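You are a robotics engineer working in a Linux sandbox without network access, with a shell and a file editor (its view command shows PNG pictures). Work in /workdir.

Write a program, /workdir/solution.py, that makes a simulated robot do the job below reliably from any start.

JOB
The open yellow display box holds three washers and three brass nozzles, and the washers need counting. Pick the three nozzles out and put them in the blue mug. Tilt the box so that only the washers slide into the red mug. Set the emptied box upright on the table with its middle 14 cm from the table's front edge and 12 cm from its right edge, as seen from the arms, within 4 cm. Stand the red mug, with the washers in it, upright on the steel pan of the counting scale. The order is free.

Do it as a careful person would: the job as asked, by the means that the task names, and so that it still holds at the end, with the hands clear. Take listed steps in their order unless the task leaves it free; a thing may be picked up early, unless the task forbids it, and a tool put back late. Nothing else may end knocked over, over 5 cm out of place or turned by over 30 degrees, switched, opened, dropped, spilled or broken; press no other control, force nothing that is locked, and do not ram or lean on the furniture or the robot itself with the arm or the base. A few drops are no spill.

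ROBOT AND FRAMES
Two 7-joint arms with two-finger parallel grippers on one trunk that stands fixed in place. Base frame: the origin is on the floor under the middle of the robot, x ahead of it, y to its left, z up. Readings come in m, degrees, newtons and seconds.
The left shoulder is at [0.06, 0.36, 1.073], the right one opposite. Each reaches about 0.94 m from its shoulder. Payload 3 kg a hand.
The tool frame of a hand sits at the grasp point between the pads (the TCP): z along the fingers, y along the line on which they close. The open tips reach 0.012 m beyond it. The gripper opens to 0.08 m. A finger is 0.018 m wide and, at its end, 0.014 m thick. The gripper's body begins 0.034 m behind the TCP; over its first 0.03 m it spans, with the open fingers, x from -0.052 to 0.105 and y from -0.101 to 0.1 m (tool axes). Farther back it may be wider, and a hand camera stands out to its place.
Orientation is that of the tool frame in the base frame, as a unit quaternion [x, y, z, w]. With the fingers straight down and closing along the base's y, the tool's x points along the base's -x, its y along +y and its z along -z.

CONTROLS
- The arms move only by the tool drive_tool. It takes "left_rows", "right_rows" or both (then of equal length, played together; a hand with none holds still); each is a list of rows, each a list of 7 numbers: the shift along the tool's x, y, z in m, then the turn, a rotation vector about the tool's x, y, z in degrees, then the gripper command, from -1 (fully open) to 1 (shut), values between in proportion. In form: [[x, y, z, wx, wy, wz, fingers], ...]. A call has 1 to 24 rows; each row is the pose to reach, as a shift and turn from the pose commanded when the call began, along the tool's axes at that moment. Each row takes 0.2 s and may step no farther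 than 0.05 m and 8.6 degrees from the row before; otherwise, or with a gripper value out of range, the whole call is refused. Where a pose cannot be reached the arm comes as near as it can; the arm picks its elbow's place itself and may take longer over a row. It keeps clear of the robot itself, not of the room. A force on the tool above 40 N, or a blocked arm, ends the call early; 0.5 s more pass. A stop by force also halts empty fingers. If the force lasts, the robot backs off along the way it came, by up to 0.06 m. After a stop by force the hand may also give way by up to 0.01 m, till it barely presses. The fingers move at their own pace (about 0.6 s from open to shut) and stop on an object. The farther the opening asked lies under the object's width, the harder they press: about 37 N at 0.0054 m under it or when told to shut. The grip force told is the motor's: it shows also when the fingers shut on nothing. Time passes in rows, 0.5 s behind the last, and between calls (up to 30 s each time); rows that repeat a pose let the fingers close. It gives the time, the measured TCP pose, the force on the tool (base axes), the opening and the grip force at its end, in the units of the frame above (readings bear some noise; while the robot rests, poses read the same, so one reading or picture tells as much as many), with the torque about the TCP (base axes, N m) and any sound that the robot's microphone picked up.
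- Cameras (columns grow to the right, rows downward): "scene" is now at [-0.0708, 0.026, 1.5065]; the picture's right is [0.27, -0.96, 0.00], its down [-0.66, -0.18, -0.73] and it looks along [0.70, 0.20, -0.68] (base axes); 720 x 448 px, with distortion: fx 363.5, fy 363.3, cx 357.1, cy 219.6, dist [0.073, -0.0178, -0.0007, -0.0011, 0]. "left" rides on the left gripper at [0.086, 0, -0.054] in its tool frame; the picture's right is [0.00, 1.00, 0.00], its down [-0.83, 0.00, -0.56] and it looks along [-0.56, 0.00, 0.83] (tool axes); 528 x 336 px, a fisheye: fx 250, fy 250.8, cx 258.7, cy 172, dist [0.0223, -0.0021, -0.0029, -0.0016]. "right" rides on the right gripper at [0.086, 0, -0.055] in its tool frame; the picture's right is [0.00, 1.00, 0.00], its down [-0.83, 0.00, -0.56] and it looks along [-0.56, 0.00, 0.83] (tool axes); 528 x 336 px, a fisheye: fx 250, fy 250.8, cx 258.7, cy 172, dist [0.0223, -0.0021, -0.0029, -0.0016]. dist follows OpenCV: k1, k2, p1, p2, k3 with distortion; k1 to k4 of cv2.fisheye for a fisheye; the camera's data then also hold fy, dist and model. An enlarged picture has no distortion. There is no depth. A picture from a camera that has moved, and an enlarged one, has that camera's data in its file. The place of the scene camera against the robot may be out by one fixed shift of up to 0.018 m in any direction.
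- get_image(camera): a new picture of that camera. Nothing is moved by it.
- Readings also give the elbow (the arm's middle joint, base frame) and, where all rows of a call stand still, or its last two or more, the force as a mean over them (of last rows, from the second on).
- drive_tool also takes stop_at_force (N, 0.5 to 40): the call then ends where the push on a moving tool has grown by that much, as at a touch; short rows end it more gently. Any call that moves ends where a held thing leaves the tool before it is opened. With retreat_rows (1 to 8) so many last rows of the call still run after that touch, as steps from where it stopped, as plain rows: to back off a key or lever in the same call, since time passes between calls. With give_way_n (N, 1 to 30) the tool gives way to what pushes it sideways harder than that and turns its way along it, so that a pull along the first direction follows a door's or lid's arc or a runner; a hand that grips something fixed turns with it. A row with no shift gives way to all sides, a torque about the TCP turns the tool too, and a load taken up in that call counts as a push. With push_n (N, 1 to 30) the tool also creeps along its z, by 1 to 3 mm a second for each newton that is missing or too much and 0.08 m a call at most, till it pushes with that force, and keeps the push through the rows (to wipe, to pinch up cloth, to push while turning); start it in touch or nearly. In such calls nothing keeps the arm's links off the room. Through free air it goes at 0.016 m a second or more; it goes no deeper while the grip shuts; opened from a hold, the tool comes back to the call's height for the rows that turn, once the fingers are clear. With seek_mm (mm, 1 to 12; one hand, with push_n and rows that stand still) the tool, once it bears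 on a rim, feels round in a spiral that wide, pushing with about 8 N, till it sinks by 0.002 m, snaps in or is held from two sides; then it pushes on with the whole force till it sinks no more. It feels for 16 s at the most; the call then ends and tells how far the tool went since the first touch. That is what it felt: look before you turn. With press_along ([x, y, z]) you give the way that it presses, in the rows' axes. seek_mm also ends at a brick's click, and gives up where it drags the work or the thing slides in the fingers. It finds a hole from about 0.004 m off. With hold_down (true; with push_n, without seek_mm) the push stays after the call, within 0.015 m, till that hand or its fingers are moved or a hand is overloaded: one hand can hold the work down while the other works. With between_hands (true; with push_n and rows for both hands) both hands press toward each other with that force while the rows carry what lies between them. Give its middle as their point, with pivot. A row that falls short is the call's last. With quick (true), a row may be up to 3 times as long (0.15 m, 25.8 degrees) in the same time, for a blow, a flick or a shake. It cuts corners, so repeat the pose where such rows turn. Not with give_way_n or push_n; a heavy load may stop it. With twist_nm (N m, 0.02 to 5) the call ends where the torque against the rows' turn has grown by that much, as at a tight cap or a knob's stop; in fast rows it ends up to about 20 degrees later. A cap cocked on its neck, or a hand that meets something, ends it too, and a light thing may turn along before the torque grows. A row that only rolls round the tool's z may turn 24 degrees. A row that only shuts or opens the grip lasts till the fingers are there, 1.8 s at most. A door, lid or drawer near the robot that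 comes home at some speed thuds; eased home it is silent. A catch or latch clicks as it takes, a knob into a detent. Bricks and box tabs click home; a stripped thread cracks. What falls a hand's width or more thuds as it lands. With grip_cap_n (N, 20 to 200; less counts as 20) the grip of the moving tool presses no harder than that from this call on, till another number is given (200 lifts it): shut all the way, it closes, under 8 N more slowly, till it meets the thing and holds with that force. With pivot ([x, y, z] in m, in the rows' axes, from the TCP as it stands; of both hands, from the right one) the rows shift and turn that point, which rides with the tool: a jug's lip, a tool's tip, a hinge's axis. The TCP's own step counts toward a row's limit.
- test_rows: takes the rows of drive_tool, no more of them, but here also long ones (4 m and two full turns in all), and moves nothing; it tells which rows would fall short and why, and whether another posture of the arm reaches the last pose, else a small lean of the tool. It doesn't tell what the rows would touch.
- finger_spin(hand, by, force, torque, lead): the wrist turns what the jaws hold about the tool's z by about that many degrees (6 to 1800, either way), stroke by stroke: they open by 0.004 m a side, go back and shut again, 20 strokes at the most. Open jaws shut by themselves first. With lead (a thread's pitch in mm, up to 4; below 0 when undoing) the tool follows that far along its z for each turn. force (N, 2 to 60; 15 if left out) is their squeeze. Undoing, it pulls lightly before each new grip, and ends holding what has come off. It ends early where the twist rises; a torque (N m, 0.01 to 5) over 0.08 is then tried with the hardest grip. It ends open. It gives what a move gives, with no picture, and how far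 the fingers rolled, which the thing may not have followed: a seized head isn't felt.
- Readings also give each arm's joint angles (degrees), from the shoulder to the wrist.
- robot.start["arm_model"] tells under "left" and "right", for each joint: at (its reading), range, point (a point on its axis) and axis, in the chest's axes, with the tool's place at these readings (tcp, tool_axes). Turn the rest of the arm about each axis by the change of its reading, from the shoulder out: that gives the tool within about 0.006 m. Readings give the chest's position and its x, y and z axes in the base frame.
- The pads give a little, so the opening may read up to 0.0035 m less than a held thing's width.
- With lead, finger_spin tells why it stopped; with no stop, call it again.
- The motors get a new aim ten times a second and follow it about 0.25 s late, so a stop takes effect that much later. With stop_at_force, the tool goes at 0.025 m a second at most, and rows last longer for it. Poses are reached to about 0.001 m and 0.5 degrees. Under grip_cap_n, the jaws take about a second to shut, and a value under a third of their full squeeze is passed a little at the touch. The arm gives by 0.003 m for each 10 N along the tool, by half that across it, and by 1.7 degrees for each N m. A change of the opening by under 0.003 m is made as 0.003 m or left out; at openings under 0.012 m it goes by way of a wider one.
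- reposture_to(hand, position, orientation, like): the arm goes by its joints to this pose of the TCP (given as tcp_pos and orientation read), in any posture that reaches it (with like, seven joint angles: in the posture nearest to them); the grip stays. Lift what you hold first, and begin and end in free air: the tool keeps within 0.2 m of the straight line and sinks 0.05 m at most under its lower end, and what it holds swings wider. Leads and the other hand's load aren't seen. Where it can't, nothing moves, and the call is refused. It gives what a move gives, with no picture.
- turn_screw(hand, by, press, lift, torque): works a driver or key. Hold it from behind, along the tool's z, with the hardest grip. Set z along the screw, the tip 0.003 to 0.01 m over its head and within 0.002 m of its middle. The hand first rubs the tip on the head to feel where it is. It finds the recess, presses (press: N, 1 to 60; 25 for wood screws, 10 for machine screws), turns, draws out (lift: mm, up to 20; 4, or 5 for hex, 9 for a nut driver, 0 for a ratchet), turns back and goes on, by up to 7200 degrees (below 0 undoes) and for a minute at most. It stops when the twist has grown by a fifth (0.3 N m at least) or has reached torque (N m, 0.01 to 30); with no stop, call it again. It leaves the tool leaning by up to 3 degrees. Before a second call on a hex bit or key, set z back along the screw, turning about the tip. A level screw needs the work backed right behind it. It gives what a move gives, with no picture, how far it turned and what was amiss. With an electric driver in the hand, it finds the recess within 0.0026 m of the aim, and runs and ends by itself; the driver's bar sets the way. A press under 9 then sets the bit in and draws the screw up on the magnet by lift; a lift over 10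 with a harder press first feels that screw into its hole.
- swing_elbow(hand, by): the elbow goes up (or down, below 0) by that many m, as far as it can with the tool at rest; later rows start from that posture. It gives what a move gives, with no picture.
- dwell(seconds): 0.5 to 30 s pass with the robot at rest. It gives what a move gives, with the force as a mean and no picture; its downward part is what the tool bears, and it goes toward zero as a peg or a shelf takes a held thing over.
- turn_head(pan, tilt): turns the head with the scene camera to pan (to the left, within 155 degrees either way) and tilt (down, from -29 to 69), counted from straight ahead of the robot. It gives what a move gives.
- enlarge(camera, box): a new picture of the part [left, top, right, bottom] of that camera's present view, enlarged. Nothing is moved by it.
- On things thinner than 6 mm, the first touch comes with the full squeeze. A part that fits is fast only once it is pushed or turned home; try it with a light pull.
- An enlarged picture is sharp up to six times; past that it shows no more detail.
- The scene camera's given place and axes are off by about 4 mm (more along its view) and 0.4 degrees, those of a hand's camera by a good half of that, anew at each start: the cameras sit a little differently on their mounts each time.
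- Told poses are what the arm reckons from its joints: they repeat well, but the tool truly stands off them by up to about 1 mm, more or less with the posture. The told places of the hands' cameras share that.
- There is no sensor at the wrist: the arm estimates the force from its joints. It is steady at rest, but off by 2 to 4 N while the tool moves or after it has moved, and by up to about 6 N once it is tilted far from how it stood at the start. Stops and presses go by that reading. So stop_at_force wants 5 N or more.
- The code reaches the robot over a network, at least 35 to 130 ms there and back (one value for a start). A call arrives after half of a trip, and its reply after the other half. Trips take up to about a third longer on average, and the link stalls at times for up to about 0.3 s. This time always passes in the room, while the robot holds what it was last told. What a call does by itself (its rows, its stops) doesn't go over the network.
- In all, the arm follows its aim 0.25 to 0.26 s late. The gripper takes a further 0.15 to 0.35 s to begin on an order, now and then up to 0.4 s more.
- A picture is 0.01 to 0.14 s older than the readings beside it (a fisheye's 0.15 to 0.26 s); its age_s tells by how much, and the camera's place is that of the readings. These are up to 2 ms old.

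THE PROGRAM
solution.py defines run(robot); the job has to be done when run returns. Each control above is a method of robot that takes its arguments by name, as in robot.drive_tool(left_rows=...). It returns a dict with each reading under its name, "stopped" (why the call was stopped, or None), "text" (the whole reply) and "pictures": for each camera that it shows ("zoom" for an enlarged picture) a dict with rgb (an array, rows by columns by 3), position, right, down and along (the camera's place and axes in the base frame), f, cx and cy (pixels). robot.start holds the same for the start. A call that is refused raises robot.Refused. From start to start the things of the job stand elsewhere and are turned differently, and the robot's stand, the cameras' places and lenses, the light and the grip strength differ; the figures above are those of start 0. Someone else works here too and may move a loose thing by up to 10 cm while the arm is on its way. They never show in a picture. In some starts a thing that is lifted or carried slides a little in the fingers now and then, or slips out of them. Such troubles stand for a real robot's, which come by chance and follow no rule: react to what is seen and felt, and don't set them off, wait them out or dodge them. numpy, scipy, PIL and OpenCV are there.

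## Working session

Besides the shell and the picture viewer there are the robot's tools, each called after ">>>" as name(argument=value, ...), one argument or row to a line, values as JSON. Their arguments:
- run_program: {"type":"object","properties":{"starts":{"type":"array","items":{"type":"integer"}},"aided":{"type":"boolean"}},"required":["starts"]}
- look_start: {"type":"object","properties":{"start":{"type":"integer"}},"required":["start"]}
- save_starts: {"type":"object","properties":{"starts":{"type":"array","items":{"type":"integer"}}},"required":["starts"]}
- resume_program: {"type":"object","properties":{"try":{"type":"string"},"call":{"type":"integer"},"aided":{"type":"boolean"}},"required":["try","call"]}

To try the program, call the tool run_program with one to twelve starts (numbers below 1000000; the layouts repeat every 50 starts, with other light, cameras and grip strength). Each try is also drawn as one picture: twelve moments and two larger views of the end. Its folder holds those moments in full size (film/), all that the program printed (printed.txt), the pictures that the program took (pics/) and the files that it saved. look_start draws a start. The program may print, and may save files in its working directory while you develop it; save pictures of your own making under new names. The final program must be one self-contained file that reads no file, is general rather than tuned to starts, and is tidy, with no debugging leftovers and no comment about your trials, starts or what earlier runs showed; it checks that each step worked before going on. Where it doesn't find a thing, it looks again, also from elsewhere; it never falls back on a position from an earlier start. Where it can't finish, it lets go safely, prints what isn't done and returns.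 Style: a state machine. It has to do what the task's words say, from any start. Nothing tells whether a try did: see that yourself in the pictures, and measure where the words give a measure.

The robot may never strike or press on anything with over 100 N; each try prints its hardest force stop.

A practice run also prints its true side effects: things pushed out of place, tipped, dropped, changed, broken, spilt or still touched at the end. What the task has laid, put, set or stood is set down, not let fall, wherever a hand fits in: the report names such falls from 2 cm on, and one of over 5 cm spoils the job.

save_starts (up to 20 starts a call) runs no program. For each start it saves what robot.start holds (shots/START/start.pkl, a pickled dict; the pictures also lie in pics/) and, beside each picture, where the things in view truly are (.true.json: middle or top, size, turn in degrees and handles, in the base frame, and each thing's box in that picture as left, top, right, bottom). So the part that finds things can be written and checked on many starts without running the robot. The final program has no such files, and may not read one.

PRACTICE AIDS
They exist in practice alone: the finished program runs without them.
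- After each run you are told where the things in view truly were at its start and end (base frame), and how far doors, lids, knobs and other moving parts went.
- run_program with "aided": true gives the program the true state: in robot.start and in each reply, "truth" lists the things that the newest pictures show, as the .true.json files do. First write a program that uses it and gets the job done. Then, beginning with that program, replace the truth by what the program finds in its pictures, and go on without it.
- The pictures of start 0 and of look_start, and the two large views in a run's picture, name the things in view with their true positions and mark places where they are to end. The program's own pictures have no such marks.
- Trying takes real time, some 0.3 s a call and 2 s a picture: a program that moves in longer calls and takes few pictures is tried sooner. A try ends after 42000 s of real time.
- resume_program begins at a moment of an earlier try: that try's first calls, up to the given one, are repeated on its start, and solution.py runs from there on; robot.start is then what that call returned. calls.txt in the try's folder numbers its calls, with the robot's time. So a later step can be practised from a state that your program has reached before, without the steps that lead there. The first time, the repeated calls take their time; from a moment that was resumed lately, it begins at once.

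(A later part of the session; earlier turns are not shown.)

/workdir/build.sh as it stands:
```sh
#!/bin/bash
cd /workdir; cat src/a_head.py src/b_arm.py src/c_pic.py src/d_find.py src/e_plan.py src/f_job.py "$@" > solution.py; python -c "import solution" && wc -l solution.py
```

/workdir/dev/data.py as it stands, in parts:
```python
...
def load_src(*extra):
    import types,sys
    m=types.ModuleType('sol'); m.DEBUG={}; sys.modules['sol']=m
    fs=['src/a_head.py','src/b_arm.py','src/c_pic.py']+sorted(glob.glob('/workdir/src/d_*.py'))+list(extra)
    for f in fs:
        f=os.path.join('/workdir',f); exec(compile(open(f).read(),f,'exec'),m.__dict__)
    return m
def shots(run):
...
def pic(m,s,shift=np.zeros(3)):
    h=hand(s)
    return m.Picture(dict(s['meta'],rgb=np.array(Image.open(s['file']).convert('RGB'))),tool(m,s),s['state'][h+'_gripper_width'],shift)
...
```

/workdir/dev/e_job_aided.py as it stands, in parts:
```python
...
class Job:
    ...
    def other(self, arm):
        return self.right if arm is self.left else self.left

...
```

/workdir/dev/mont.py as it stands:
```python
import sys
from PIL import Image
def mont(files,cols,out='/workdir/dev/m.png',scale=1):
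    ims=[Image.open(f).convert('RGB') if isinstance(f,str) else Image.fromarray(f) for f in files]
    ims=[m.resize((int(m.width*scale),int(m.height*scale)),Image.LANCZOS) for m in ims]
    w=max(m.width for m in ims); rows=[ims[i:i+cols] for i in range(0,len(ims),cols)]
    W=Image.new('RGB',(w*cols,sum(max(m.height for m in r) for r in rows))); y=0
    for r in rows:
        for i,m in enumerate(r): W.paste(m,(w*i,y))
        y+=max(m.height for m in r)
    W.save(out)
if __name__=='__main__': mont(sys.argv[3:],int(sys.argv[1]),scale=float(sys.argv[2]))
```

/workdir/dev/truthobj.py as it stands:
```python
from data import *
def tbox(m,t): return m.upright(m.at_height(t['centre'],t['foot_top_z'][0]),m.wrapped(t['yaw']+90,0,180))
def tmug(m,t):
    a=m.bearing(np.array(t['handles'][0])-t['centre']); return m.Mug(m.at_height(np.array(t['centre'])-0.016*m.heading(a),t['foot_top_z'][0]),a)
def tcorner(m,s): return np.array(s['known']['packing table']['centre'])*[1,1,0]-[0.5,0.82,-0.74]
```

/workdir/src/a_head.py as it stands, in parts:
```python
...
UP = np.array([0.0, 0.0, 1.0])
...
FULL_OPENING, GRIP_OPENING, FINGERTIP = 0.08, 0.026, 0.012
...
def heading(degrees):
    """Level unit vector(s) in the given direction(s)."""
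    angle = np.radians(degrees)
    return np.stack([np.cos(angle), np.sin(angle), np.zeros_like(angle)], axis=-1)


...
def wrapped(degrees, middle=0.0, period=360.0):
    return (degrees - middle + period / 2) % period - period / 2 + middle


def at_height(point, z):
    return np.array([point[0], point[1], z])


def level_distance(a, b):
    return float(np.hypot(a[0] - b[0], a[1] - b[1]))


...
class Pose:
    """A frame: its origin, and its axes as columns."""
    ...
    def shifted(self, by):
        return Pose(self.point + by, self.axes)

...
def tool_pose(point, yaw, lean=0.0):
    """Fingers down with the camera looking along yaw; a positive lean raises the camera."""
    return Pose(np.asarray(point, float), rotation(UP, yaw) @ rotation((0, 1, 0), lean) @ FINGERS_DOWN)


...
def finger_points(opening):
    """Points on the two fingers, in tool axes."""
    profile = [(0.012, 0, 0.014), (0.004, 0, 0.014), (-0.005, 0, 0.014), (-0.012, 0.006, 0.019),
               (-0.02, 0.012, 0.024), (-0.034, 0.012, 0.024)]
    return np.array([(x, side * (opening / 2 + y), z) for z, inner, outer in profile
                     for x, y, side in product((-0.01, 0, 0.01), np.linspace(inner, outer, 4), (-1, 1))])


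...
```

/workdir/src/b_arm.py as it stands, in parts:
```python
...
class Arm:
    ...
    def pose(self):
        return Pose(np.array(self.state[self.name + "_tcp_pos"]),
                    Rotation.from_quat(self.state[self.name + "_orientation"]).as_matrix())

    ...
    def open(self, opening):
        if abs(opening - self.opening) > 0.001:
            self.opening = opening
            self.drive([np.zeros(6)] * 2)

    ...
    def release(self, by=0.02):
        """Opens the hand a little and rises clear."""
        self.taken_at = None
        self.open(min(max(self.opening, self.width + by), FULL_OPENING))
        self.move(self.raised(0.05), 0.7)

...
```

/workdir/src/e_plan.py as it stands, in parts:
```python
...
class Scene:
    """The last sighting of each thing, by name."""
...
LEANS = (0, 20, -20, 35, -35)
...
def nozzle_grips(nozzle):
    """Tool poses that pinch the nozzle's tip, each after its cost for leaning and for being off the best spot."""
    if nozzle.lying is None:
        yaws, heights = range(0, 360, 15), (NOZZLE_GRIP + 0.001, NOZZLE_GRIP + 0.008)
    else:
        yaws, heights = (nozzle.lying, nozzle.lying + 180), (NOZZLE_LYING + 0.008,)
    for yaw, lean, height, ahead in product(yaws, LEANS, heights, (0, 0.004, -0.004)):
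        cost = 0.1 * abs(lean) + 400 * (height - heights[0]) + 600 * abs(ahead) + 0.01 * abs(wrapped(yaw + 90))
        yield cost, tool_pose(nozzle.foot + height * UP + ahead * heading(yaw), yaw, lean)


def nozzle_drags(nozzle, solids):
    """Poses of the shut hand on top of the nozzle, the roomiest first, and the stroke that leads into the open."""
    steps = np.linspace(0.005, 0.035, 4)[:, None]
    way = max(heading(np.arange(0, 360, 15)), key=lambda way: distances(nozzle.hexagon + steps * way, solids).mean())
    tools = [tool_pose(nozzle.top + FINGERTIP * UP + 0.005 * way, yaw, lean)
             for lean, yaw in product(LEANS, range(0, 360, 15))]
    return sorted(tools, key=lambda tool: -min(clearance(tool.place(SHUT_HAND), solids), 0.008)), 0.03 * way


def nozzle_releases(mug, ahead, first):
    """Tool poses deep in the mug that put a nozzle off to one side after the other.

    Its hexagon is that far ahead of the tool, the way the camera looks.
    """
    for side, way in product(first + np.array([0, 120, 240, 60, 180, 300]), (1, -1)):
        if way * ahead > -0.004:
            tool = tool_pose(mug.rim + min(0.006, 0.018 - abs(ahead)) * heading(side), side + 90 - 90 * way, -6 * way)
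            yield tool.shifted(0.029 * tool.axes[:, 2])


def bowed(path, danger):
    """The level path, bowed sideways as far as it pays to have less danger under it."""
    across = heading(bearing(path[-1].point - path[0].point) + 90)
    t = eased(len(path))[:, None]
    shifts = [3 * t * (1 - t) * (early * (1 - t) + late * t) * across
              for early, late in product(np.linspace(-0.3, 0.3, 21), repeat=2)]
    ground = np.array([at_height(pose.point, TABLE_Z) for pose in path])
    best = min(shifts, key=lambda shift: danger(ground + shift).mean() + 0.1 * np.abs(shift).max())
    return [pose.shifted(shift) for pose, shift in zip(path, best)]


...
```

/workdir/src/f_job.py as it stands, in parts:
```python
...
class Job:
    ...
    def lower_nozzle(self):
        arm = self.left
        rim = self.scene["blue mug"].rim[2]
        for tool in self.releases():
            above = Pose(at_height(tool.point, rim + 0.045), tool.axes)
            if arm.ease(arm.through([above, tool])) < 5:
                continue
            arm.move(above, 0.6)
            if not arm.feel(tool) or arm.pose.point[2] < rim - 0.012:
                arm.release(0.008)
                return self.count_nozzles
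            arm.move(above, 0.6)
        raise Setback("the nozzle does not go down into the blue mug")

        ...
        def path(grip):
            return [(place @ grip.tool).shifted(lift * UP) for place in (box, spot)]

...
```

>>> run_program(
  starts=[21,22,23,24,25,26,27],
)

```text
start 21: the program ran to its end; ended at 442 s after 176 calls; force stops 0; side effects: none; picture: runs/015_start21/film.png
truly, at the start (base frame, m): glue nozzle middle [0.725, -0.07, 0.766], turned 90.0 degrees; enamel mug middle [0.476, 0.465, 0.78], turned -160.0 degrees; glue nozzle middle [0.735, -0.11, 0.766], turned 90.0 degrees; glue nozzle middle [0.725, -0.15, 0.766], turned 90.0 degrees; display box middle [0.73, -0.11, 0.765], turned -90.0 degrees; enamel mug middle [0.428, 0.021, 0.78], turned -100.0 degrees; washer middle [0.765, -0.15, 0.745], turned 90.0 degrees; washer middle [0.695, -0.11, 0.745], turned 90.0 degrees; washer middle [0.765, -0.07, 0.745], turned 90.0 degrees; packing table middle [0.85, 0.57, 0.37], turned 90.0 degrees; scale pan top [0.825, 0.19, 0.82], turned -90.0 degrees; counting scale article dial middle [0.67, 0.295, 0.801], turned to 0.0 degrees (shut 0.0, open 120.0); counting scale tare button middle [0.654, 0.19, 0.796], slid to -0.0 (shut 0.0, open 0.004); counting scale power switch middle [0.64, 0.075, 0.804], turned to -0.0 degrees (shut 0.0, open 56.0)
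truly, at the end (base frame, m): glue nozzle middle [0.491, 0.485, 0.766], turned 51.0 degrees; enamel mug middle [0.471, 0.468, 0.78], turned -164.0 degrees; display box middle [0.49, -0.137, 0.765], turned -90.0 degrees; enamel mug middle [0.816, 0.177, 0.86], turned -109.0 degrees; packing table middle [0.85, 0.57, 0.37], turned 90.0 degrees; scale pan top [0.825, 0.19, 0.819], turned -90.0 degrees
truly, parts that move: counting scale article dial turns from 0 (shut) to 120 (open) degrees: 0 at the start, 0 to 0 on the way, 0 at the end; counting scale tare button slides from 0 (shut) to 4 (open) mm: -0 at the start, -0 to -0 on the way, -0 at the end; counting scale power switch turns from 0 (shut) to 56 (open) degrees: -0 at the start, -0 to -0 on the way, -0 at the end; counting scale pan slides from 0 (shut) to 16 (open) mm: 1.5 at the start, 1.5 to 4.2 on the way, 2.3 at the end; bag sealer time dial turns from 0 (shut) to 140 (open) degrees: 0 at the start, 0 to 0 on the way, 0 at the end
   note 131 326.7 ['heard: thud']
The job is done.

start 22: the program ran to its end; ended at 428 s after 174 calls; force stops 0; side effects: none; picture: runs/015_start22/film.png
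truly, at the start (base frame, m): glue nozzle middle [0.725, -0.12, 0.766], turned 90.0 degrees; enamel mug middle [0.471, 0.308, 0.78], turned 91.0 degrees; glue nozzle middle [0.735, -0.16, 0.766], turned 90.0 degrees; glue nozzle middle [0.725, -0.2, 0.766], turned 90.0 degrees; display box middle [0.73, -0.16, 0.765], turned -90.0 degrees; enamel mug middle [0.425, 0.001, 0.78], turned -59.0 degrees; washer middle [0.765, -0.2, 0.745], turned 90.0 degrees; washer middle [0.765, -0.12, 0.745], turned 90.0 degrees; packing table middle [0.85, 0.52, 0.37], turned 90.0 degrees; scale pan top [0.825, 0.14, 0.82], turned -90.0 degrees; counting scale tare button middle [0.654, 0.14, 0.796], slid to -0.0 (shut 0.0, open 0.004); counting scale article dial middle [0.67, 0.245, 0.801], turned to 0.0 degrees (shut 0.0, open 120.0); counting scale power switch middle [0.64, 0.025, 0.804], turned to -0.0 degrees (shut 0.0, open 56.0); counting scale pan middle [0.825, 0.14, 0.819], slid to 0.0015 (shut 0.0, open 0.016)
truly, at the end (base frame, m): enamel mug middle [0.484, 0.316, 0.78], turned 103.0 degrees; glue nozzle middle [0.494, 0.288, 0.766], turned 100.0 degrees; glue nozzle middle [0.49, 0.31, 0.766], turned -100.0 degrees; display box middle [0.49, -0.181, 0.765], turned -90.0 degrees; enamel mug middle [0.829, 0.126, 0.86], turned -73.0 degrees; packing table middle [0.85, 0.52, 0.37], turned 90.0 degrees; scale pan top [0.825, 0.14, 0.819], turned -90.0 degrees
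truly, parts that move: counting scale tare button slides from 0 (shut) to 4 (open) mm: -0 at the start, -0 to -0 on the way, -0 at the end; counting scale article dial turns from 0 (shut) to 120 (open) degrees: 0 at the start, 0 to 0 on the way, 0 at the end; counting scale power switch turns from 0 (shut) to 56 (open) degrees: -0 at the start, -0 to -0 on the way, -0 at the end; counting scale pan slides from 0 (shut) to 16 (open) mm: 1.5 at the start, 1.5 to 4.1 on the way, 2.3 at the end
   note 127 304.6 ['heard: thud']
The job is done.

start 23: the program ran to its end; ended at 428 s after 174 calls; force stops 0; side effects: none; picture: runs/015_start23/film.png
truly, at the start (base frame, m): glue nozzle middle [0.775, -0.12, 0.766], turned 90.0 degrees; enamel mug middle [0.546, 0.334, 0.78], turned 18.0 degrees; glue nozzle middle [0.785, -0.16, 0.766], turned 90.0 degrees; glue nozzle middle [0.775, -0.2, 0.766], turned 90.0 degrees; display box middle [0.78, -0.16, 0.765], turned -90.0 degrees; enamel mug middle [0.52, 0.088, 0.78], turned 127.0 degrees; washer middle [0.815, -0.2, 0.745], turned 90.0 degrees; washer middle [0.745, -0.16, 0.745], turned 90.0 degrees; packing table middle [0.9, 0.52, 0.37], turned 90.0 degrees; scale pan top [0.875, 0.14, 0.82], turned -90.0 degrees; counting scale tare button middle [0.704, 0.14, 0.796], slid to -0.0 (shut 0.0, open 0.004); counting scale article dial middle [0.72, 0.245, 0.801], turned to 0.0 degrees (shut 0.0, open 120.0); counting scale power switch middle [0.69, 0.025, 0.804], turned to -0.0 degrees (shut 0.0, open 56.0); counting scale pan middle [0.875, 0.14, 0.819], slid to 0.0015 (shut 0.0, open 0.016)
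truly, at the end (base frame, m): enamel mug middle [0.546, 0.335, 0.78], turned 20.0 degrees; glue nozzle middle [0.543, 0.346, 0.766], turned -128.0 degrees; display box middle [0.544, -0.176, 0.765], turned -90.0 degrees; enamel mug middle [0.867, 0.158, 0.86], turned 113.0 degrees; packing table middle [0.9, 0.52, 0.37], turned 90.0 degrees; scale pan top [0.875, 0.14, 0.819], turned -90.0 degrees
truly, parts that move: counting scale tare button slides from 0 (shut) to 4 (open) mm: -0 at the start, -0 to -0 on the way, -0 at the end; counting scale article dial turns from 0 (shut) to 120 (open) degrees: 0 at the start, 0 to 0 on the way, 0 at the end; counting scale power switch turns from 0 (shut) to 56 (open) degrees: -0 at the start, -0 to -0 on the way, -0 at the end; counting scale pan slides from 0 (shut) to 16 (open) mm: 1.5 at the start, 1.5 to 4.3 on the way, 2.3 at the end; bag sealer time dial turns from 0 (shut) to 140 (open) degrees: 0 at the start, 0 to 0 on the way, 0 at the end
   note 129 312.8 ['heard: thud']
The job is done.

start 24: the program ran to its end; ended at 484 s after 205 calls; force stops 0; side effects: none; picture: runs/015_start24/film.png
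truly, at the start (base frame, m): glue nozzle middle [0.725, -0.12, 0.766], turned 90.0 degrees; enamel mug middle [0.639, 0.381, 0.78], turned 38.0 degrees; glue nozzle middle [0.735, -0.16, 0.766], turned 90.0 degrees; glue nozzle middle [0.725, -0.2, 0.766], turned 90.0 degrees; display box middle [0.73, -0.16, 0.765], turned -90.0 degrees; enamel mug middle [0.509, 0.132, 0.78], turned -75.0 degrees; washer middle [0.765, -0.2, 0.745], turned 90.0 degrees; washer middle [0.695, -0.16, 0.745], turned 90.0 degrees; washer middle [0.765, -0.12, 0.745], turned 90.0 degrees; packing table middle [0.85, 0.52, 0.37], turned 90.0 degrees; scale pan top [0.825, 0.14, 0.82], turned -90.0 degrees; counting scale article dial middle [0.67, 0.245, 0.801], turned to 0.0 degrees (shut 0.0, open 120.0); counting scale tare button middle [0.654, 0.14, 0.796], slid to -0.0 (shut 0.0, open 0.004); counting scale power switch middle [0.64, 0.025, 0.804], turned to -0.0 degrees (shut 0.0, open 56.0); counting scale pan middle [0.825, 0.14, 0.819], slid to 0.0015 (shut 0.0, open 0.016)
truly, at the end (base frame, m): glue nozzle middle [0.647, 0.382, 0.766], turned 135.0 degrees; enamel mug middle [0.641, 0.38, 0.78], turned 38.0 degrees; display box middle [0.485, -0.18, 0.765], turned -90.0 degrees; enamel mug middle [0.824, 0.128, 0.86], turned -91.0 degrees; packing table middle [0.85, 0.52, 0.37], turned 90.0 degrees; scale pan top [0.825, 0.14, 0.819], turned -90.0 degrees
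truly, parts that move: counting scale article dial turns from 0 (shut) to 120 (open) degrees: 0 at the start, 0 to 0 on the way, 0 at the end; counting scale tare button slides from 0 (shut) to 4 (open) mm: -0 at the start, -0 to -0 on the way, -0 at the end; counting scale power switch turns from 0 (shut) to 56 (open) degrees: -0 at the start, -0 to -0 on the way, -0 at the end; counting scale pan slides from 0 (shut) to 16 (open) mm: 1.5 at the start, 1.5 to 3.8 on the way, 2.3 at the end
   note 67 159.3 ['heard: thud', 'stopped in row 7 (left hand): the held thing left the tool; the commanded pose is now the measured one']
carry_nozzle: the left hand lost what it held
The job is done.

start 25: the program ran to its end; ended at 449 s after 187 calls; force stops 0; side effects: mug was pushed out of place; picture: runs/015_start25/film.png
truly, at the start (base frame, m): glue nozzle middle [0.775, -0.12, 0.766], turned 90.0 degrees; enamel mug middle [0.555, 0.371, 0.78], turned 169.0 degrees; glue nozzle middle [0.785, -0.16, 0.766], turned 90.0 degrees; glue nozzle middle [0.775, -0.2, 0.766], turned 90.0 degrees; display box middle [0.78, -0.16, 0.765], turned -90.0 degrees; enamel mug middle [0.597, 0.075, 0.78], turned 6.0 degrees; washer middle [0.815, -0.12, 0.745], turned 90.0 degrees; packing table middle [0.9, 0.52, 0.37], turned 90.0 degrees; scale pan top [0.875, 0.14, 0.82], turned -90.0 degrees; counting scale article dial middle [0.72, 0.245, 0.801], turned to 0.0 degrees (shut 0.0, open 120.0)
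truly, at the end (base frame, m): enamel mug middle [0.611, 0.371, 0.78], turned 170.0 degrees; display box middle [0.543, -0.173, 0.765], turned -90.0 degrees; enamel mug middle [0.867, 0.159, 0.86], turned 70.0 degrees; packing table middle [0.9, 0.52, 0.37], turned 90.0 degrees; scale pan top [0.875, 0.14, 0.819], turned -90.0 degrees
truly, parts that move: counting scale article dial turns from 0 (shut) to 120 (open) degrees: 0 at the start, 0 to 0 on the way, 0 at the end; counting scale power switch turns from 0 (shut) to 56 (open) degrees: -0 at the start, -0 to -0 on the way, -0 at the end; counting scale tare button slides from 0 (shut) to 4 (open) mm: -0 at the start, -0 to -0 on the way, -0 at the end; counting scale pan slides from 0 (shut) to 16 (open) mm: 1.5 at the start, 1.5 to 3.8 on the way, 2.3 at the end; bag sealer time dial turns from 0 (shut) to 140 (open) degrees: 0 at the start, 0 to 0 on the way, 0 at the end
   note 142 336.1 ['heard: thud']
The job is done.

start 26: the program ran to its end; ended at 1022 s after 370 calls; force stops 0; side effects: mug was pushed out of place; mug is still touched; picture: runs/015_start26/film.png
truly, at the start (base frame, m): glue nozzle middle [0.725, -0.12, 0.766], turned 90.0 degrees; enamel mug middle [0.508, 0.299, 0.78], turned -9.0 degrees; glue nozzle middle [0.735, -0.16, 0.766], turned 90.0 degrees; glue nozzle middle [0.725, -0.2, 0.766], turned 90.0 degrees; display box middle [0.73, -0.16, 0.765], turned -90.0 degrees; enamel mug middle [0.44, 0.049, 0.78], turned 133.0 degrees; washer middle [0.765, -0.2, 0.745], turned 90.0 degrees; washer middle [0.695, -0.16, 0.745], turned 90.0 degrees; washer middle [0.765, -0.12, 0.745], turned 90.0 degrees; packing table middle [0.85, 0.52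, 0.37], turned 90.0 degrees; scale pan top [0.825, 0.14, 0.82], turned -90.0 degrees; counting scale article dial middle [0.67, 0.245, 0.801], turned to 0.0 degrees (shut 0.0, open 120.0); counting scale tare button middle [0.654, 0.14, 0.796], slid to -0.0 (shut 0.0, open 0.004); counting scale pan middle [0.825, 0.14, 0.819], slid to 0.0015 (shut 0.0, open 0.016); counting scale power switch middle [0.64, 0.025, 0.804], turned to -0.0 degrees (shut 0.0, open 56.0)
truly, at the end (base frame, m): glue nozzle middle [0.485, -0.151, 0.766], turned 90.0 degrees; enamel mug middle [0.408, 0.612, 1.117], turned 51.0 degrees; glue nozzle middle [0.425, 0.601, 1.103], turned 177.0 degrees; glue nozzle middle [0.485, -0.231, 0.766], turned 90.0 degrees; display box middle [0.491, -0.191, 0.765], turned -90.0 degrees; enamel mug middle [0.44, 0.049, 0.78], turned 133.0 degrees; washer middle [0.525, -0.231, 0.745], turned 90.0 degrees; washer middle [0.455, -0.191, 0.745], turned 90.0 degrees; washer middle [0.525, -0.151, 0.745], turned 90.0 degrees; packing table middle [0.85, 0.52, 0.37], turned 90.0 degrees; scale pan top [0.825, 0.14, 0.82], turned -90.0 degrees
truly, parts that move: counting scale article dial turns from 0 (shut) to 120 (open) degrees: 0 at the start, 0 to 0 on the way, 0 at the end; counting scale tare button slides from 0 (shut) to 4 (open) mm: -0 at the start, -0 to -0 on the way, -0 at the end; counting scale pan slides from 0 (shut) to 16 (open) mm: 1.5 at the start, 1.5 to 1.5 on the way, 1.5 at the end; counting scale power switch turns from 0 (shut) to 56 (open) degrees: -0 at the start, -0 to -0 on the way, -0 at the end; bag sealer time dial turns from 0 (shut) to 140 (open) degrees: 0 at the start, 0 to 0 on the way, 0 at the end
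count_nozzles: the blue mug does not show where it was
survey: not found: blue mug
survey: not found: blue mug
survey: not found: blue mug
survey: not found: blue mug
survey: not found: blue mug
survey: not found: blue mug
survey: not found: blue mug
survey: not found: blue mug
survey: not found: blue mug
survey: not found: blue mug
survey: not found: blue mug
survey: not found: blue mug
survey: not found: blue mug
survey: not found: blue mug
Not done: three nozzles in the blue mug; the washers in the red mug; the red mug on the scale's pan

start 27: the program ran to its end; ended at 428 s after 173 calls; force stops 0; side effects: none; picture: runs/015_start27/film.png
truly, at the start (base frame, m): glue nozzle middle [0.675, -0.17, 0.766], turned 90.0 degrees; enamel mug middle [0.433, 0.208, 0.78], turned 139.0 degrees; glue nozzle middle [0.685, -0.21, 0.766], turned 90.0 degrees; glue nozzle middle [0.675, -0.25, 0.766], turned 90.0 degrees; display box middle [0.68, -0.21, 0.765], turned -90.0 degrees; enamel mug middle [0.387, -0.004, 0.78], turned -70.0 degrees; washer middle [0.715, -0.25, 0.745], turned 90.0 degrees; washer middle [0.645, -0.21, 0.745], turned 90.0 degrees; washer middle [0.715, -0.17, 0.745], turned 90.0 degrees; packing table middle [0.8, 0.47, 0.37], turned 90.0 degrees; scale pan top [0.775, 0.09, 0.82], turned -90.0 degrees; counting scale article dial middle [0.62, 0.195, 0.801], turned to 0.0 degrees (shut 0.0, open 120.0); counting scale tare button middle [0.604, 0.09, 0.796], slid to -0.0 (shut 0.0, open 0.004); counting scale power switch middle [0.59, -0.025, 0.804], turned to -0.0 degrees (shut 0.0, open 56.0); counting scale pan middle [0.775, 0.09, 0.819], slid to 0.0015 (shut 0.0, open 0.016)
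truly, at the end (base frame, m): glue nozzle middle [0.437, 0.194, 0.766], turned -22.0 degrees; enamel mug middle [0.438, 0.209, 0.78], turned 134.0 degrees; glue nozzle middle [0.459, 0.185, 0.766], turned 124.0 degrees; glue nozzle middle [0.456, 0.215, 0.766], turned 65.0 degrees; display box middle [0.441, -0.225, 0.765], turned -90.0 degrees; enamel mug middle [0.769, 0.082, 0.86], turned -104.0 degrees; packing table middle [0.8, 0.47, 0.37], turned 90.0 degrees; scale pan top [0.775, 0.09, 0.819], turned -90.0 degrees; bag sealer time dial middle [0.675, 0.615, 0.791], turned to 0.0 degrees (shut 0.0, open 140.0)
truly, parts that move: counting scale article dial turns from 0 (shut) to 120 (open) degrees: 0 at the start, 0 to 0 on the way, 0 at the end; counting scale tare button slides from 0 (shut) to 4 (open) mm: -0 at the start, -0 to -0 on the way, -0 at the end; counting scale power switch turns from 0 (shut) to 56 (open) degrees: -0 at the start, -0 to -0 on the way, -0 at the end; counting scale pan slides from 0 (shut) to 16 (open) mm: 1.5 at the start, 1.5 to 4.3 on the way, 2.3 at the end; bag sealer time dial turns from 0 (shut) to 140 (open) degrees: 0 at the start, 0 to 0 on the way, 0 at the end
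   note 128 314.0 ['heard: thud, thud']
The job is done.
```

```bash
cd /workdir; cat runs/015_start25/states.txt; cut -c1-300 runs/015_start26/states.txt; cat > dev/rel.py <<'EOF'
import sys; sys.path.insert(0,'/workdir/dev')
from truthobj import *
m=load_src()
for r in sys.argv[1:]:
    L=pickle.load(open(r+'/log.pkl','rb')); print(r); mug=None
    for i,e in enumerate(L):
        if e['call']=='drive_tool' and 'lower_nozzle' in e['who']:
            T=m.Pose(np.array(e['left_tcp_pos']),m.Rotation.from_quat(e['left_orientation']).as_matrix())
            print('  ',i,e['who'][1:4][-1][:7],((T.point-mug)*1000).round(1),round(T.yaw+180),T.axes[:,2].round(2),np.round(e['left_contact_force'],1),'w',round(e['left_gripper_width'],4),'f',e['left_finger_force'],'STOP' if e['stopped'] else '')
        b=e.get('belief',{})
        if b.get('state') in('carry_nozzle','count_nozzles') and 'blue mug' in b['seen']: mug=b['seen']['blue mug'][0]+[0,0,0.08]; print(' ',b['state'],mug.round(4),(b['shifts'][0]*1000).round(1))
EOF
python dev/rel.py runs/015_start2{2,5,6}
python - <<'EOF'
import sys; sys.path.insert(0,'/workdir/dev')
from truthobj import *
from mont import mont
F=[]
for r in ('runs/015_start25','runs/015_start26'):
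    F+=[s['file'] for s in shots(r) if s['cam']=='left' and ('count_nozzles' in s['who'] or 'carry_nozzle' in s['who'])][:6 if '25' in r else 3]
mont(F,3,scale=0.8)
EOF
```

```text
2:survey 20:inspect_box=3 27:fetch_box 39:inspect_box=3 47:pick_nozzle 53:carry_nozzle 56:lower_nozzle 60:count_nozzles=1,0.10 64:inspect_box=2 71:pick_nozzle 77:carry_nozzle 80:lower_nozzle 85:count_nozzles=2,0.20 90:inspect_box=1 97:pick_nozzle 103:carry_nozzle 107:lower_nozzle 112:count_nozzles=3,0.29 118:inspect_box=0 125:bring_box_to_mug 136:empty_box 144:set_box_down 152:inspect_box=0 159:check_washers 163:carry_mug 180:inspect_box=0
2:survey 10:inspect_box=3 17:fetch_box 28:inspect_box=3 36:pick_nozzle 42:carry_nozzle 45:lower_nozzle 49:count_nozzles=0,0.00 60:recover 60:survey 84:recover 84:survey 106:recover 106:survey 128:recover 128:survey 150:recover 150:survey 172:recover 172:survey 194:recover 194:survey 216:recover 216:
runs/015_start22
  carry_nozzle [0.471  0.2941 0.82  ] [-1.4  2.3  1.4]
   45 move [ 4.2 -7.6 44.9] 300 [ 0.05 -0.09 -0.99] [-1.2  0.3  1. ] w 0.0093 f 19.7 
   46 feel [  4.6  -7.7 -29. ] 300 [ 0.05 -0.09 -0.99] [-2.  -0.2  0.2] w 0.0093 f 19.5 
   47 lower_n [  4.5  -7.7 -29. ] 300 [ 0.05 -0.09 -0.99] [-2.1 -0.3  0.4] w 0.0173 f 0.0 
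   48 move [ 4.6 -7.9 95.3] 300 [ 0.05 -0.09 -0.99] [-0.8  0.2 -1.4] w 0.0173 f 0.0 
  count_nozzles [0.4732 0.2941 0.82  ] [-1.4  2.3  1.4]
  carry_nozzle [0.4733 0.2941 0.82  ] [-1.4  2.2  1.3]
   68 move [-9.2  0.  45.6] 180 [-0.1   0.   -0.99] [ 0.2 -0.3  0.4] w 0.0093 f 19.5 
   69 feel [ -9.4  -0.7 -29.4] 180 [-0.1   0.   -0.99] [-0.8 -0.7  2. ] w 0.0093 f 19.8 
   70 lower_n [ -9.4  -0.7 -29.4] 180 [-0.1   0.   -0.99] [-0.8 -0.7  2.3] w 0.0173 f 0.1 
   71 move [-9.5 -0.1 95.8] 180 [-0.1   0.   -0.99] [-1.6 -0.2 -1.2] w 0.0173 f 0.1 
  count_nozzles [0.4726 0.2949 0.82  ] [-1.4  2.2  1.3]
  carry_nozzle [0.4718 0.2934 0.82  ] [-1.6  2.4  1.5]
   93 move [ 3.8  8.  44.2] 60 [ 0.05  0.09 -0.99] [-1.   0.4  0.3] w 0.0094 f 19.8 
   94 feel [  5.2   8.1 -26.3] 60 [ 0.05  0.09 -0.99] [-0.7  0.7  0.2] w 0.0093 f 19.9 STOP
   95 feel [  5.    8.3 -26.6] 60 [ 0.06  0.09 -0.99] [0.4 1.4 4.5] w 0.0093 f 19.7 
   96 lower_n [  4.8   8.2 -26.4] 60 [ 0.05  0.09 -0.99] [-1.1  0.5  0. ] w 0.0171 f 0.1 
   97 move [ 4.4  7.3 93.1] 60 [ 0.05  0.09 -0.99] [-1.5 -0.1 -0.9] w 0.0173 f 0.1 
  count_nozzles [0.4882 0.3017 0.82  ] [-1.6  2.4  1.5]
runs/015_start25
  carry_nozzle [0.5722 0.3694 0.82  ] [-2.6  1.1  1.4]
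   56 move [ 4.1 -7.5 44.6] 300 [ 0.05 -0.09 -0.99] [-0.1 -0.1  0.6] w 0.0086 f 43.1 
   57 feel [  4.7  -8.  -28.9] 300 [ 0.05 -0.09 -0.99] [ 1.5 -0.7 -0.4] w 0.0086 f 42.3 
   58 lower_n [  4.7  -8.4 -28.8] 300 [ 0.05 -0.09 -0.99] [ 0.9 -0.5 -0.7] w 0.0166 f 0.0 
   59 move [ 4.6 -8.2 95. ] 300 [ 0.05 -0.09 -0.99] [ 1.3  0.6 -0.9] w 0.0166 f 0.0 
  count_nozzles [0.5744 0.3687 0.82  ] [-2.6  1.1  1.4]
  carry_nozzle [0.5745 0.3672 0.82  ] [-2.7  1.   1.7]
   80 move [-9.2  0.3 44.9] 180 [-0.1   0.   -0.99] [-0.1  0.8  1. ] w 0.0088 f 43.3 
   81 feel [ -9.2  -0.4 -26. ] 180 [-0.1  -0.   -0.99] [0.1 0.4 0. ] w 0.0088 f 43.0 STOP
   82 feel [ -9.   -0.3 -26. ] 180 [-0.1  -0.   -0.99] [-0.1  0.4  0.1] w 0.0088 f 42.6 STOP
   83 lower_n [ -9.   -0.4 -26. ] 180 [-0.1  -0.   -0.99] [0.4 0.5 0.1] w 0.017 f 0.0 
   84 move [-9.5 -0.9 95. ] 180 [-0.1  -0.   -0.99] [ 0.1 -0.8 -1.2] w 0.0168 f 0.0 
  count_nozzles [0.5745 0.3687 0.82  ] [-2.7  1.   1.7]
  carry_nozzle [0.5729 0.3679 0.82  ] [-2.5  1.1  1.9]
   107 move [ 4.7  7.5 45.3] 60 [ 0.05  0.09 -0.99] [-0.8 -1.3 -0.9] w 0.0088 f 43.2 
   108 feel [  5.7   9.  -26. ] 60 [ 0.05  0.1  -0.99] [ 0.1 -1.4  0.4] w 0.0088 f 42.6 STOP
   109 feel [  5.    7.9 -26.2] 60 [ 0.05  0.1  -0.99] [-0.4 -1.1  0.5] w 0.0088 f 42.3 STOP
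   110 lower_n [  4.8   7.9 -26.1] 60 [ 0.05  0.09 -0.99] [-0.4 -1.2 -0.1] w 0.0165 f 0.1 
   111 move [ 5.6  8.1 94.6] 60 [ 0.05  0.1  -0.99] [-0.1 -0.1 -1. ] w 0.0168 f 0.1 
  count_nozzles [0.6269 0.3702 0.82  ] [-2.5  1.1  1.9]
runs/015_start26
  carry_nozzle [0.4941 0.2996 0.82  ] [ 2.8 -2.6 -7.5]
   45 move [ 4.3 -7.4 45.2] 300 [ 0.05 -0.09 -0.99] [-0.7 -0.1  0.7] w 0.0087 f 40.5 
   46 feel [  4.6  -8.  -29.2] 300 [ 0.06 -0.09 -0.99] [0.2 0.8 1.7] w 0.0087 f 40.9 
   47 lower_n [  4.6  -8.  -29.1] 300 [ 0.06 -0.09 -0.99] [0.2 0.9 1.6] w 0.0143 f 0.0 
   48 move [ 4.9 -8.3 94.4] 300 [ 0.06 -0.09 -0.99] [ 0.3  0.6 -2.3] w 0.0143 f 0.0 
```

View /workdir/dev/m.png

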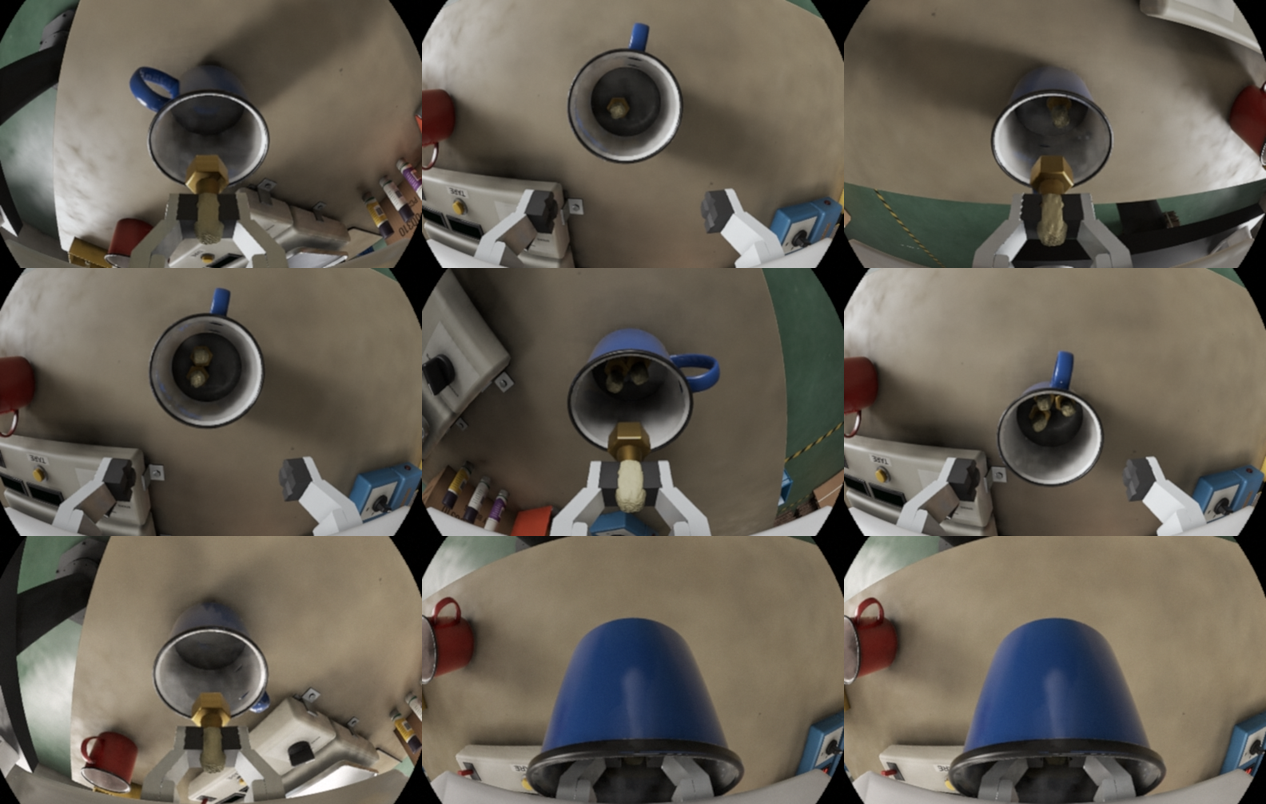

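```bash
cd /workdir && python - <<'EOF'
p='/workdir/src/a_head.py'; s=open(p).read()
s=s.replace('''    profile = [(0.012, 0, 0.014), (0.004, 0, 0.014), (-0.005, 0, 0.014), (-0.012, 0.006, 0.019),
               (-0.02, 0.012, 0.024), (-0.034, 0.012, 0.024)]''','''    profile = [(FINGERTIP, 0, 0.014), (0.004, 0, 0.015), (-0.005, 0, 0.016), (-0.012, 0.006, 0.02),
               (-0.021, 0.011, 0.026), (-0.034, 0.011, 0.026)]''')
open(p,'w').write(s)
p='/workdir/src/e_plan.py'; s=open(p).read()
i=s.index('    if nozzle.lying is None:\n        yaws, heights'); j=s.index('def nozzle_drags')
s=s[:i]+'''    if nozzle.lying is None:
        yaws, point = range(0, 360, 15), nozzle.tip + 0.006 * UP
    else:
        yaws, point = (nozzle.lying, nozzle.lying + 180), nozzle.tip + 0.008 * UP
    for yaw, lean, ahead in product(yaws, LEANS, (0, 0.004, -0.004)):
        cost = 0.1 * abs(lean) + 600 * abs(ahead) + 0.01 * abs(wrapped(yaw + 90))
        yield cost, tool_pose(point + ahead * heading(yaw), yaw, lean)


'''+s[j:]
i=s.index('def nozzle_releases'); j=s.index('def bowed')
s=s[:i]+'''def nozzle_releases(mug, ahead, first):
    """Tool poses that hold a nozzle in the mug, off to one side after the other.

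    Its hexagon is that far ahead of the tool, the way the camera looks. Only the slim ends of the
    fingers go below the rim, as the knuckles would wedge in the mug.
    """
    aside = np.clip(0.021 - abs(ahead), -0.006, 0.004)
    lean = 9 if abs(ahead) < 0.006 else 0
    for side, way in product(first + np.array([0, 120, 240, 60, 180, 300]), (1, -1)):
        if way * ahead > -0.006:
            tool = tool_pose(mug.rim + aside * heading(side), side + 90 - 90 * way, -lean * way)
            yield tool.shifted(0.017 * tool.axes[:, 2])


'''+s[j:]
open(p,'w').write(s)
p='/workdir/src/f_job.py'; s=open(p).read()
s=s.replace('''arm.pose.point[2] < rim - 0.012:
                arm.release(0.008)''','''arm.pose.point[2] < rim - 0.008:
                arm.release(0.006)''')
s=s.replace("above = Pose(at_height(tool.point, rim + 0.045), tool.axes)","above = Pose(at_height(tool.point, rim + 0.05), tool.axes)")
open(p,'w').write(s)
p='/workdir/src/b_arm.py'; s=open(p).read()
s=s.replace('''        """Opens the hand a little and rises clear."""
        self.taken_at = None
        self.open(min(max(self.opening, self.width + by), FULL_OPENING))
''','''        """Opens the hand a little, backs the fingers off if they jam against a wall, and rises clear."""
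        self.taken_at = None
        self.open(min(self.width + by, FULL_OPENING))
        if self.width < self.opening - 0.001:
            self.open(max(self.width - 0.003, 0))
''')
open(p,'w').write(s)
EOF
./build.sh dev/aid_state.py dev/aid_log.py
python - <<'EOF'
import sys; sys.path.insert(0,'/workdir/dev')
from truthobj import *
import glob
m=load_src('src/e_plan.py')
# how far the opened fingers end from the asked width, over all runs
d=[]
for r in glob.glob('runs/01[1-5]_*'):
    L=pickle.load(open(r+'/log.pkl','rb'))
    for e in L:
        if e['call']=='drive_tool' and 'release' in e['who'] and 'open' in e['who']:
            h='left' if 'left_rows' in e['kw'] else 'right'; d.append((1-e['kw'][h+'_rows'][0][6])*0.04-e[h+'_gripper_width'])
print(np.sort(np.round(np.array(d)*1000,1))[[0,1,5,50,-20,-10,-5,-4,-3,-2,-1]])
S=[s for s in shots('runs/015_start25') if s['cam'] in('left','right') and 'survey' in s['who']]
for s in S:
    p=pic(m,s); line=''
    for n,f in m.Scene.FINDERS.items():
        t=f(p)
        if t: line+=f" {n[:3]} {t.point[:2].round(3)}@{np.degrees(np.arctan2(m.level_distance(t.point,p.position),p.position[2]-t.point[2])):.1f}"
    print(s['cam'],line)
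EOF
```

```text
1531 solution.py
[-0.4 -0.3 -0.2  0.   0.1  0.3  0.6  1.1  1.3  1.6  2.4]
right  tab [ 0.402 -0.296]@13.6 box [ 0.779 -0.158]@40.2 red [0.586 0.077]@37.4 blu [0.569 0.359]@54.2
left  tab [ 0.398 -0.312]@53.7
left  pan [0.876 0.14 ]@41.0 box [ 0.778 -0.165]@43.5 red [0.581 0.075]@13.6
right  tab [ 0.462 -0.296]@23.1 box [ 0.781 -0.158]@23.0 red [0.585 0.071]@33.2
right  tab [ 0.402 -0.3  ]@5.3 pan [ 0.52 -0.22]@27.6
left 
left  tab [ 0.394 -0.32 ]@62.4 blu [0.568 0.37 ]@17.4
```

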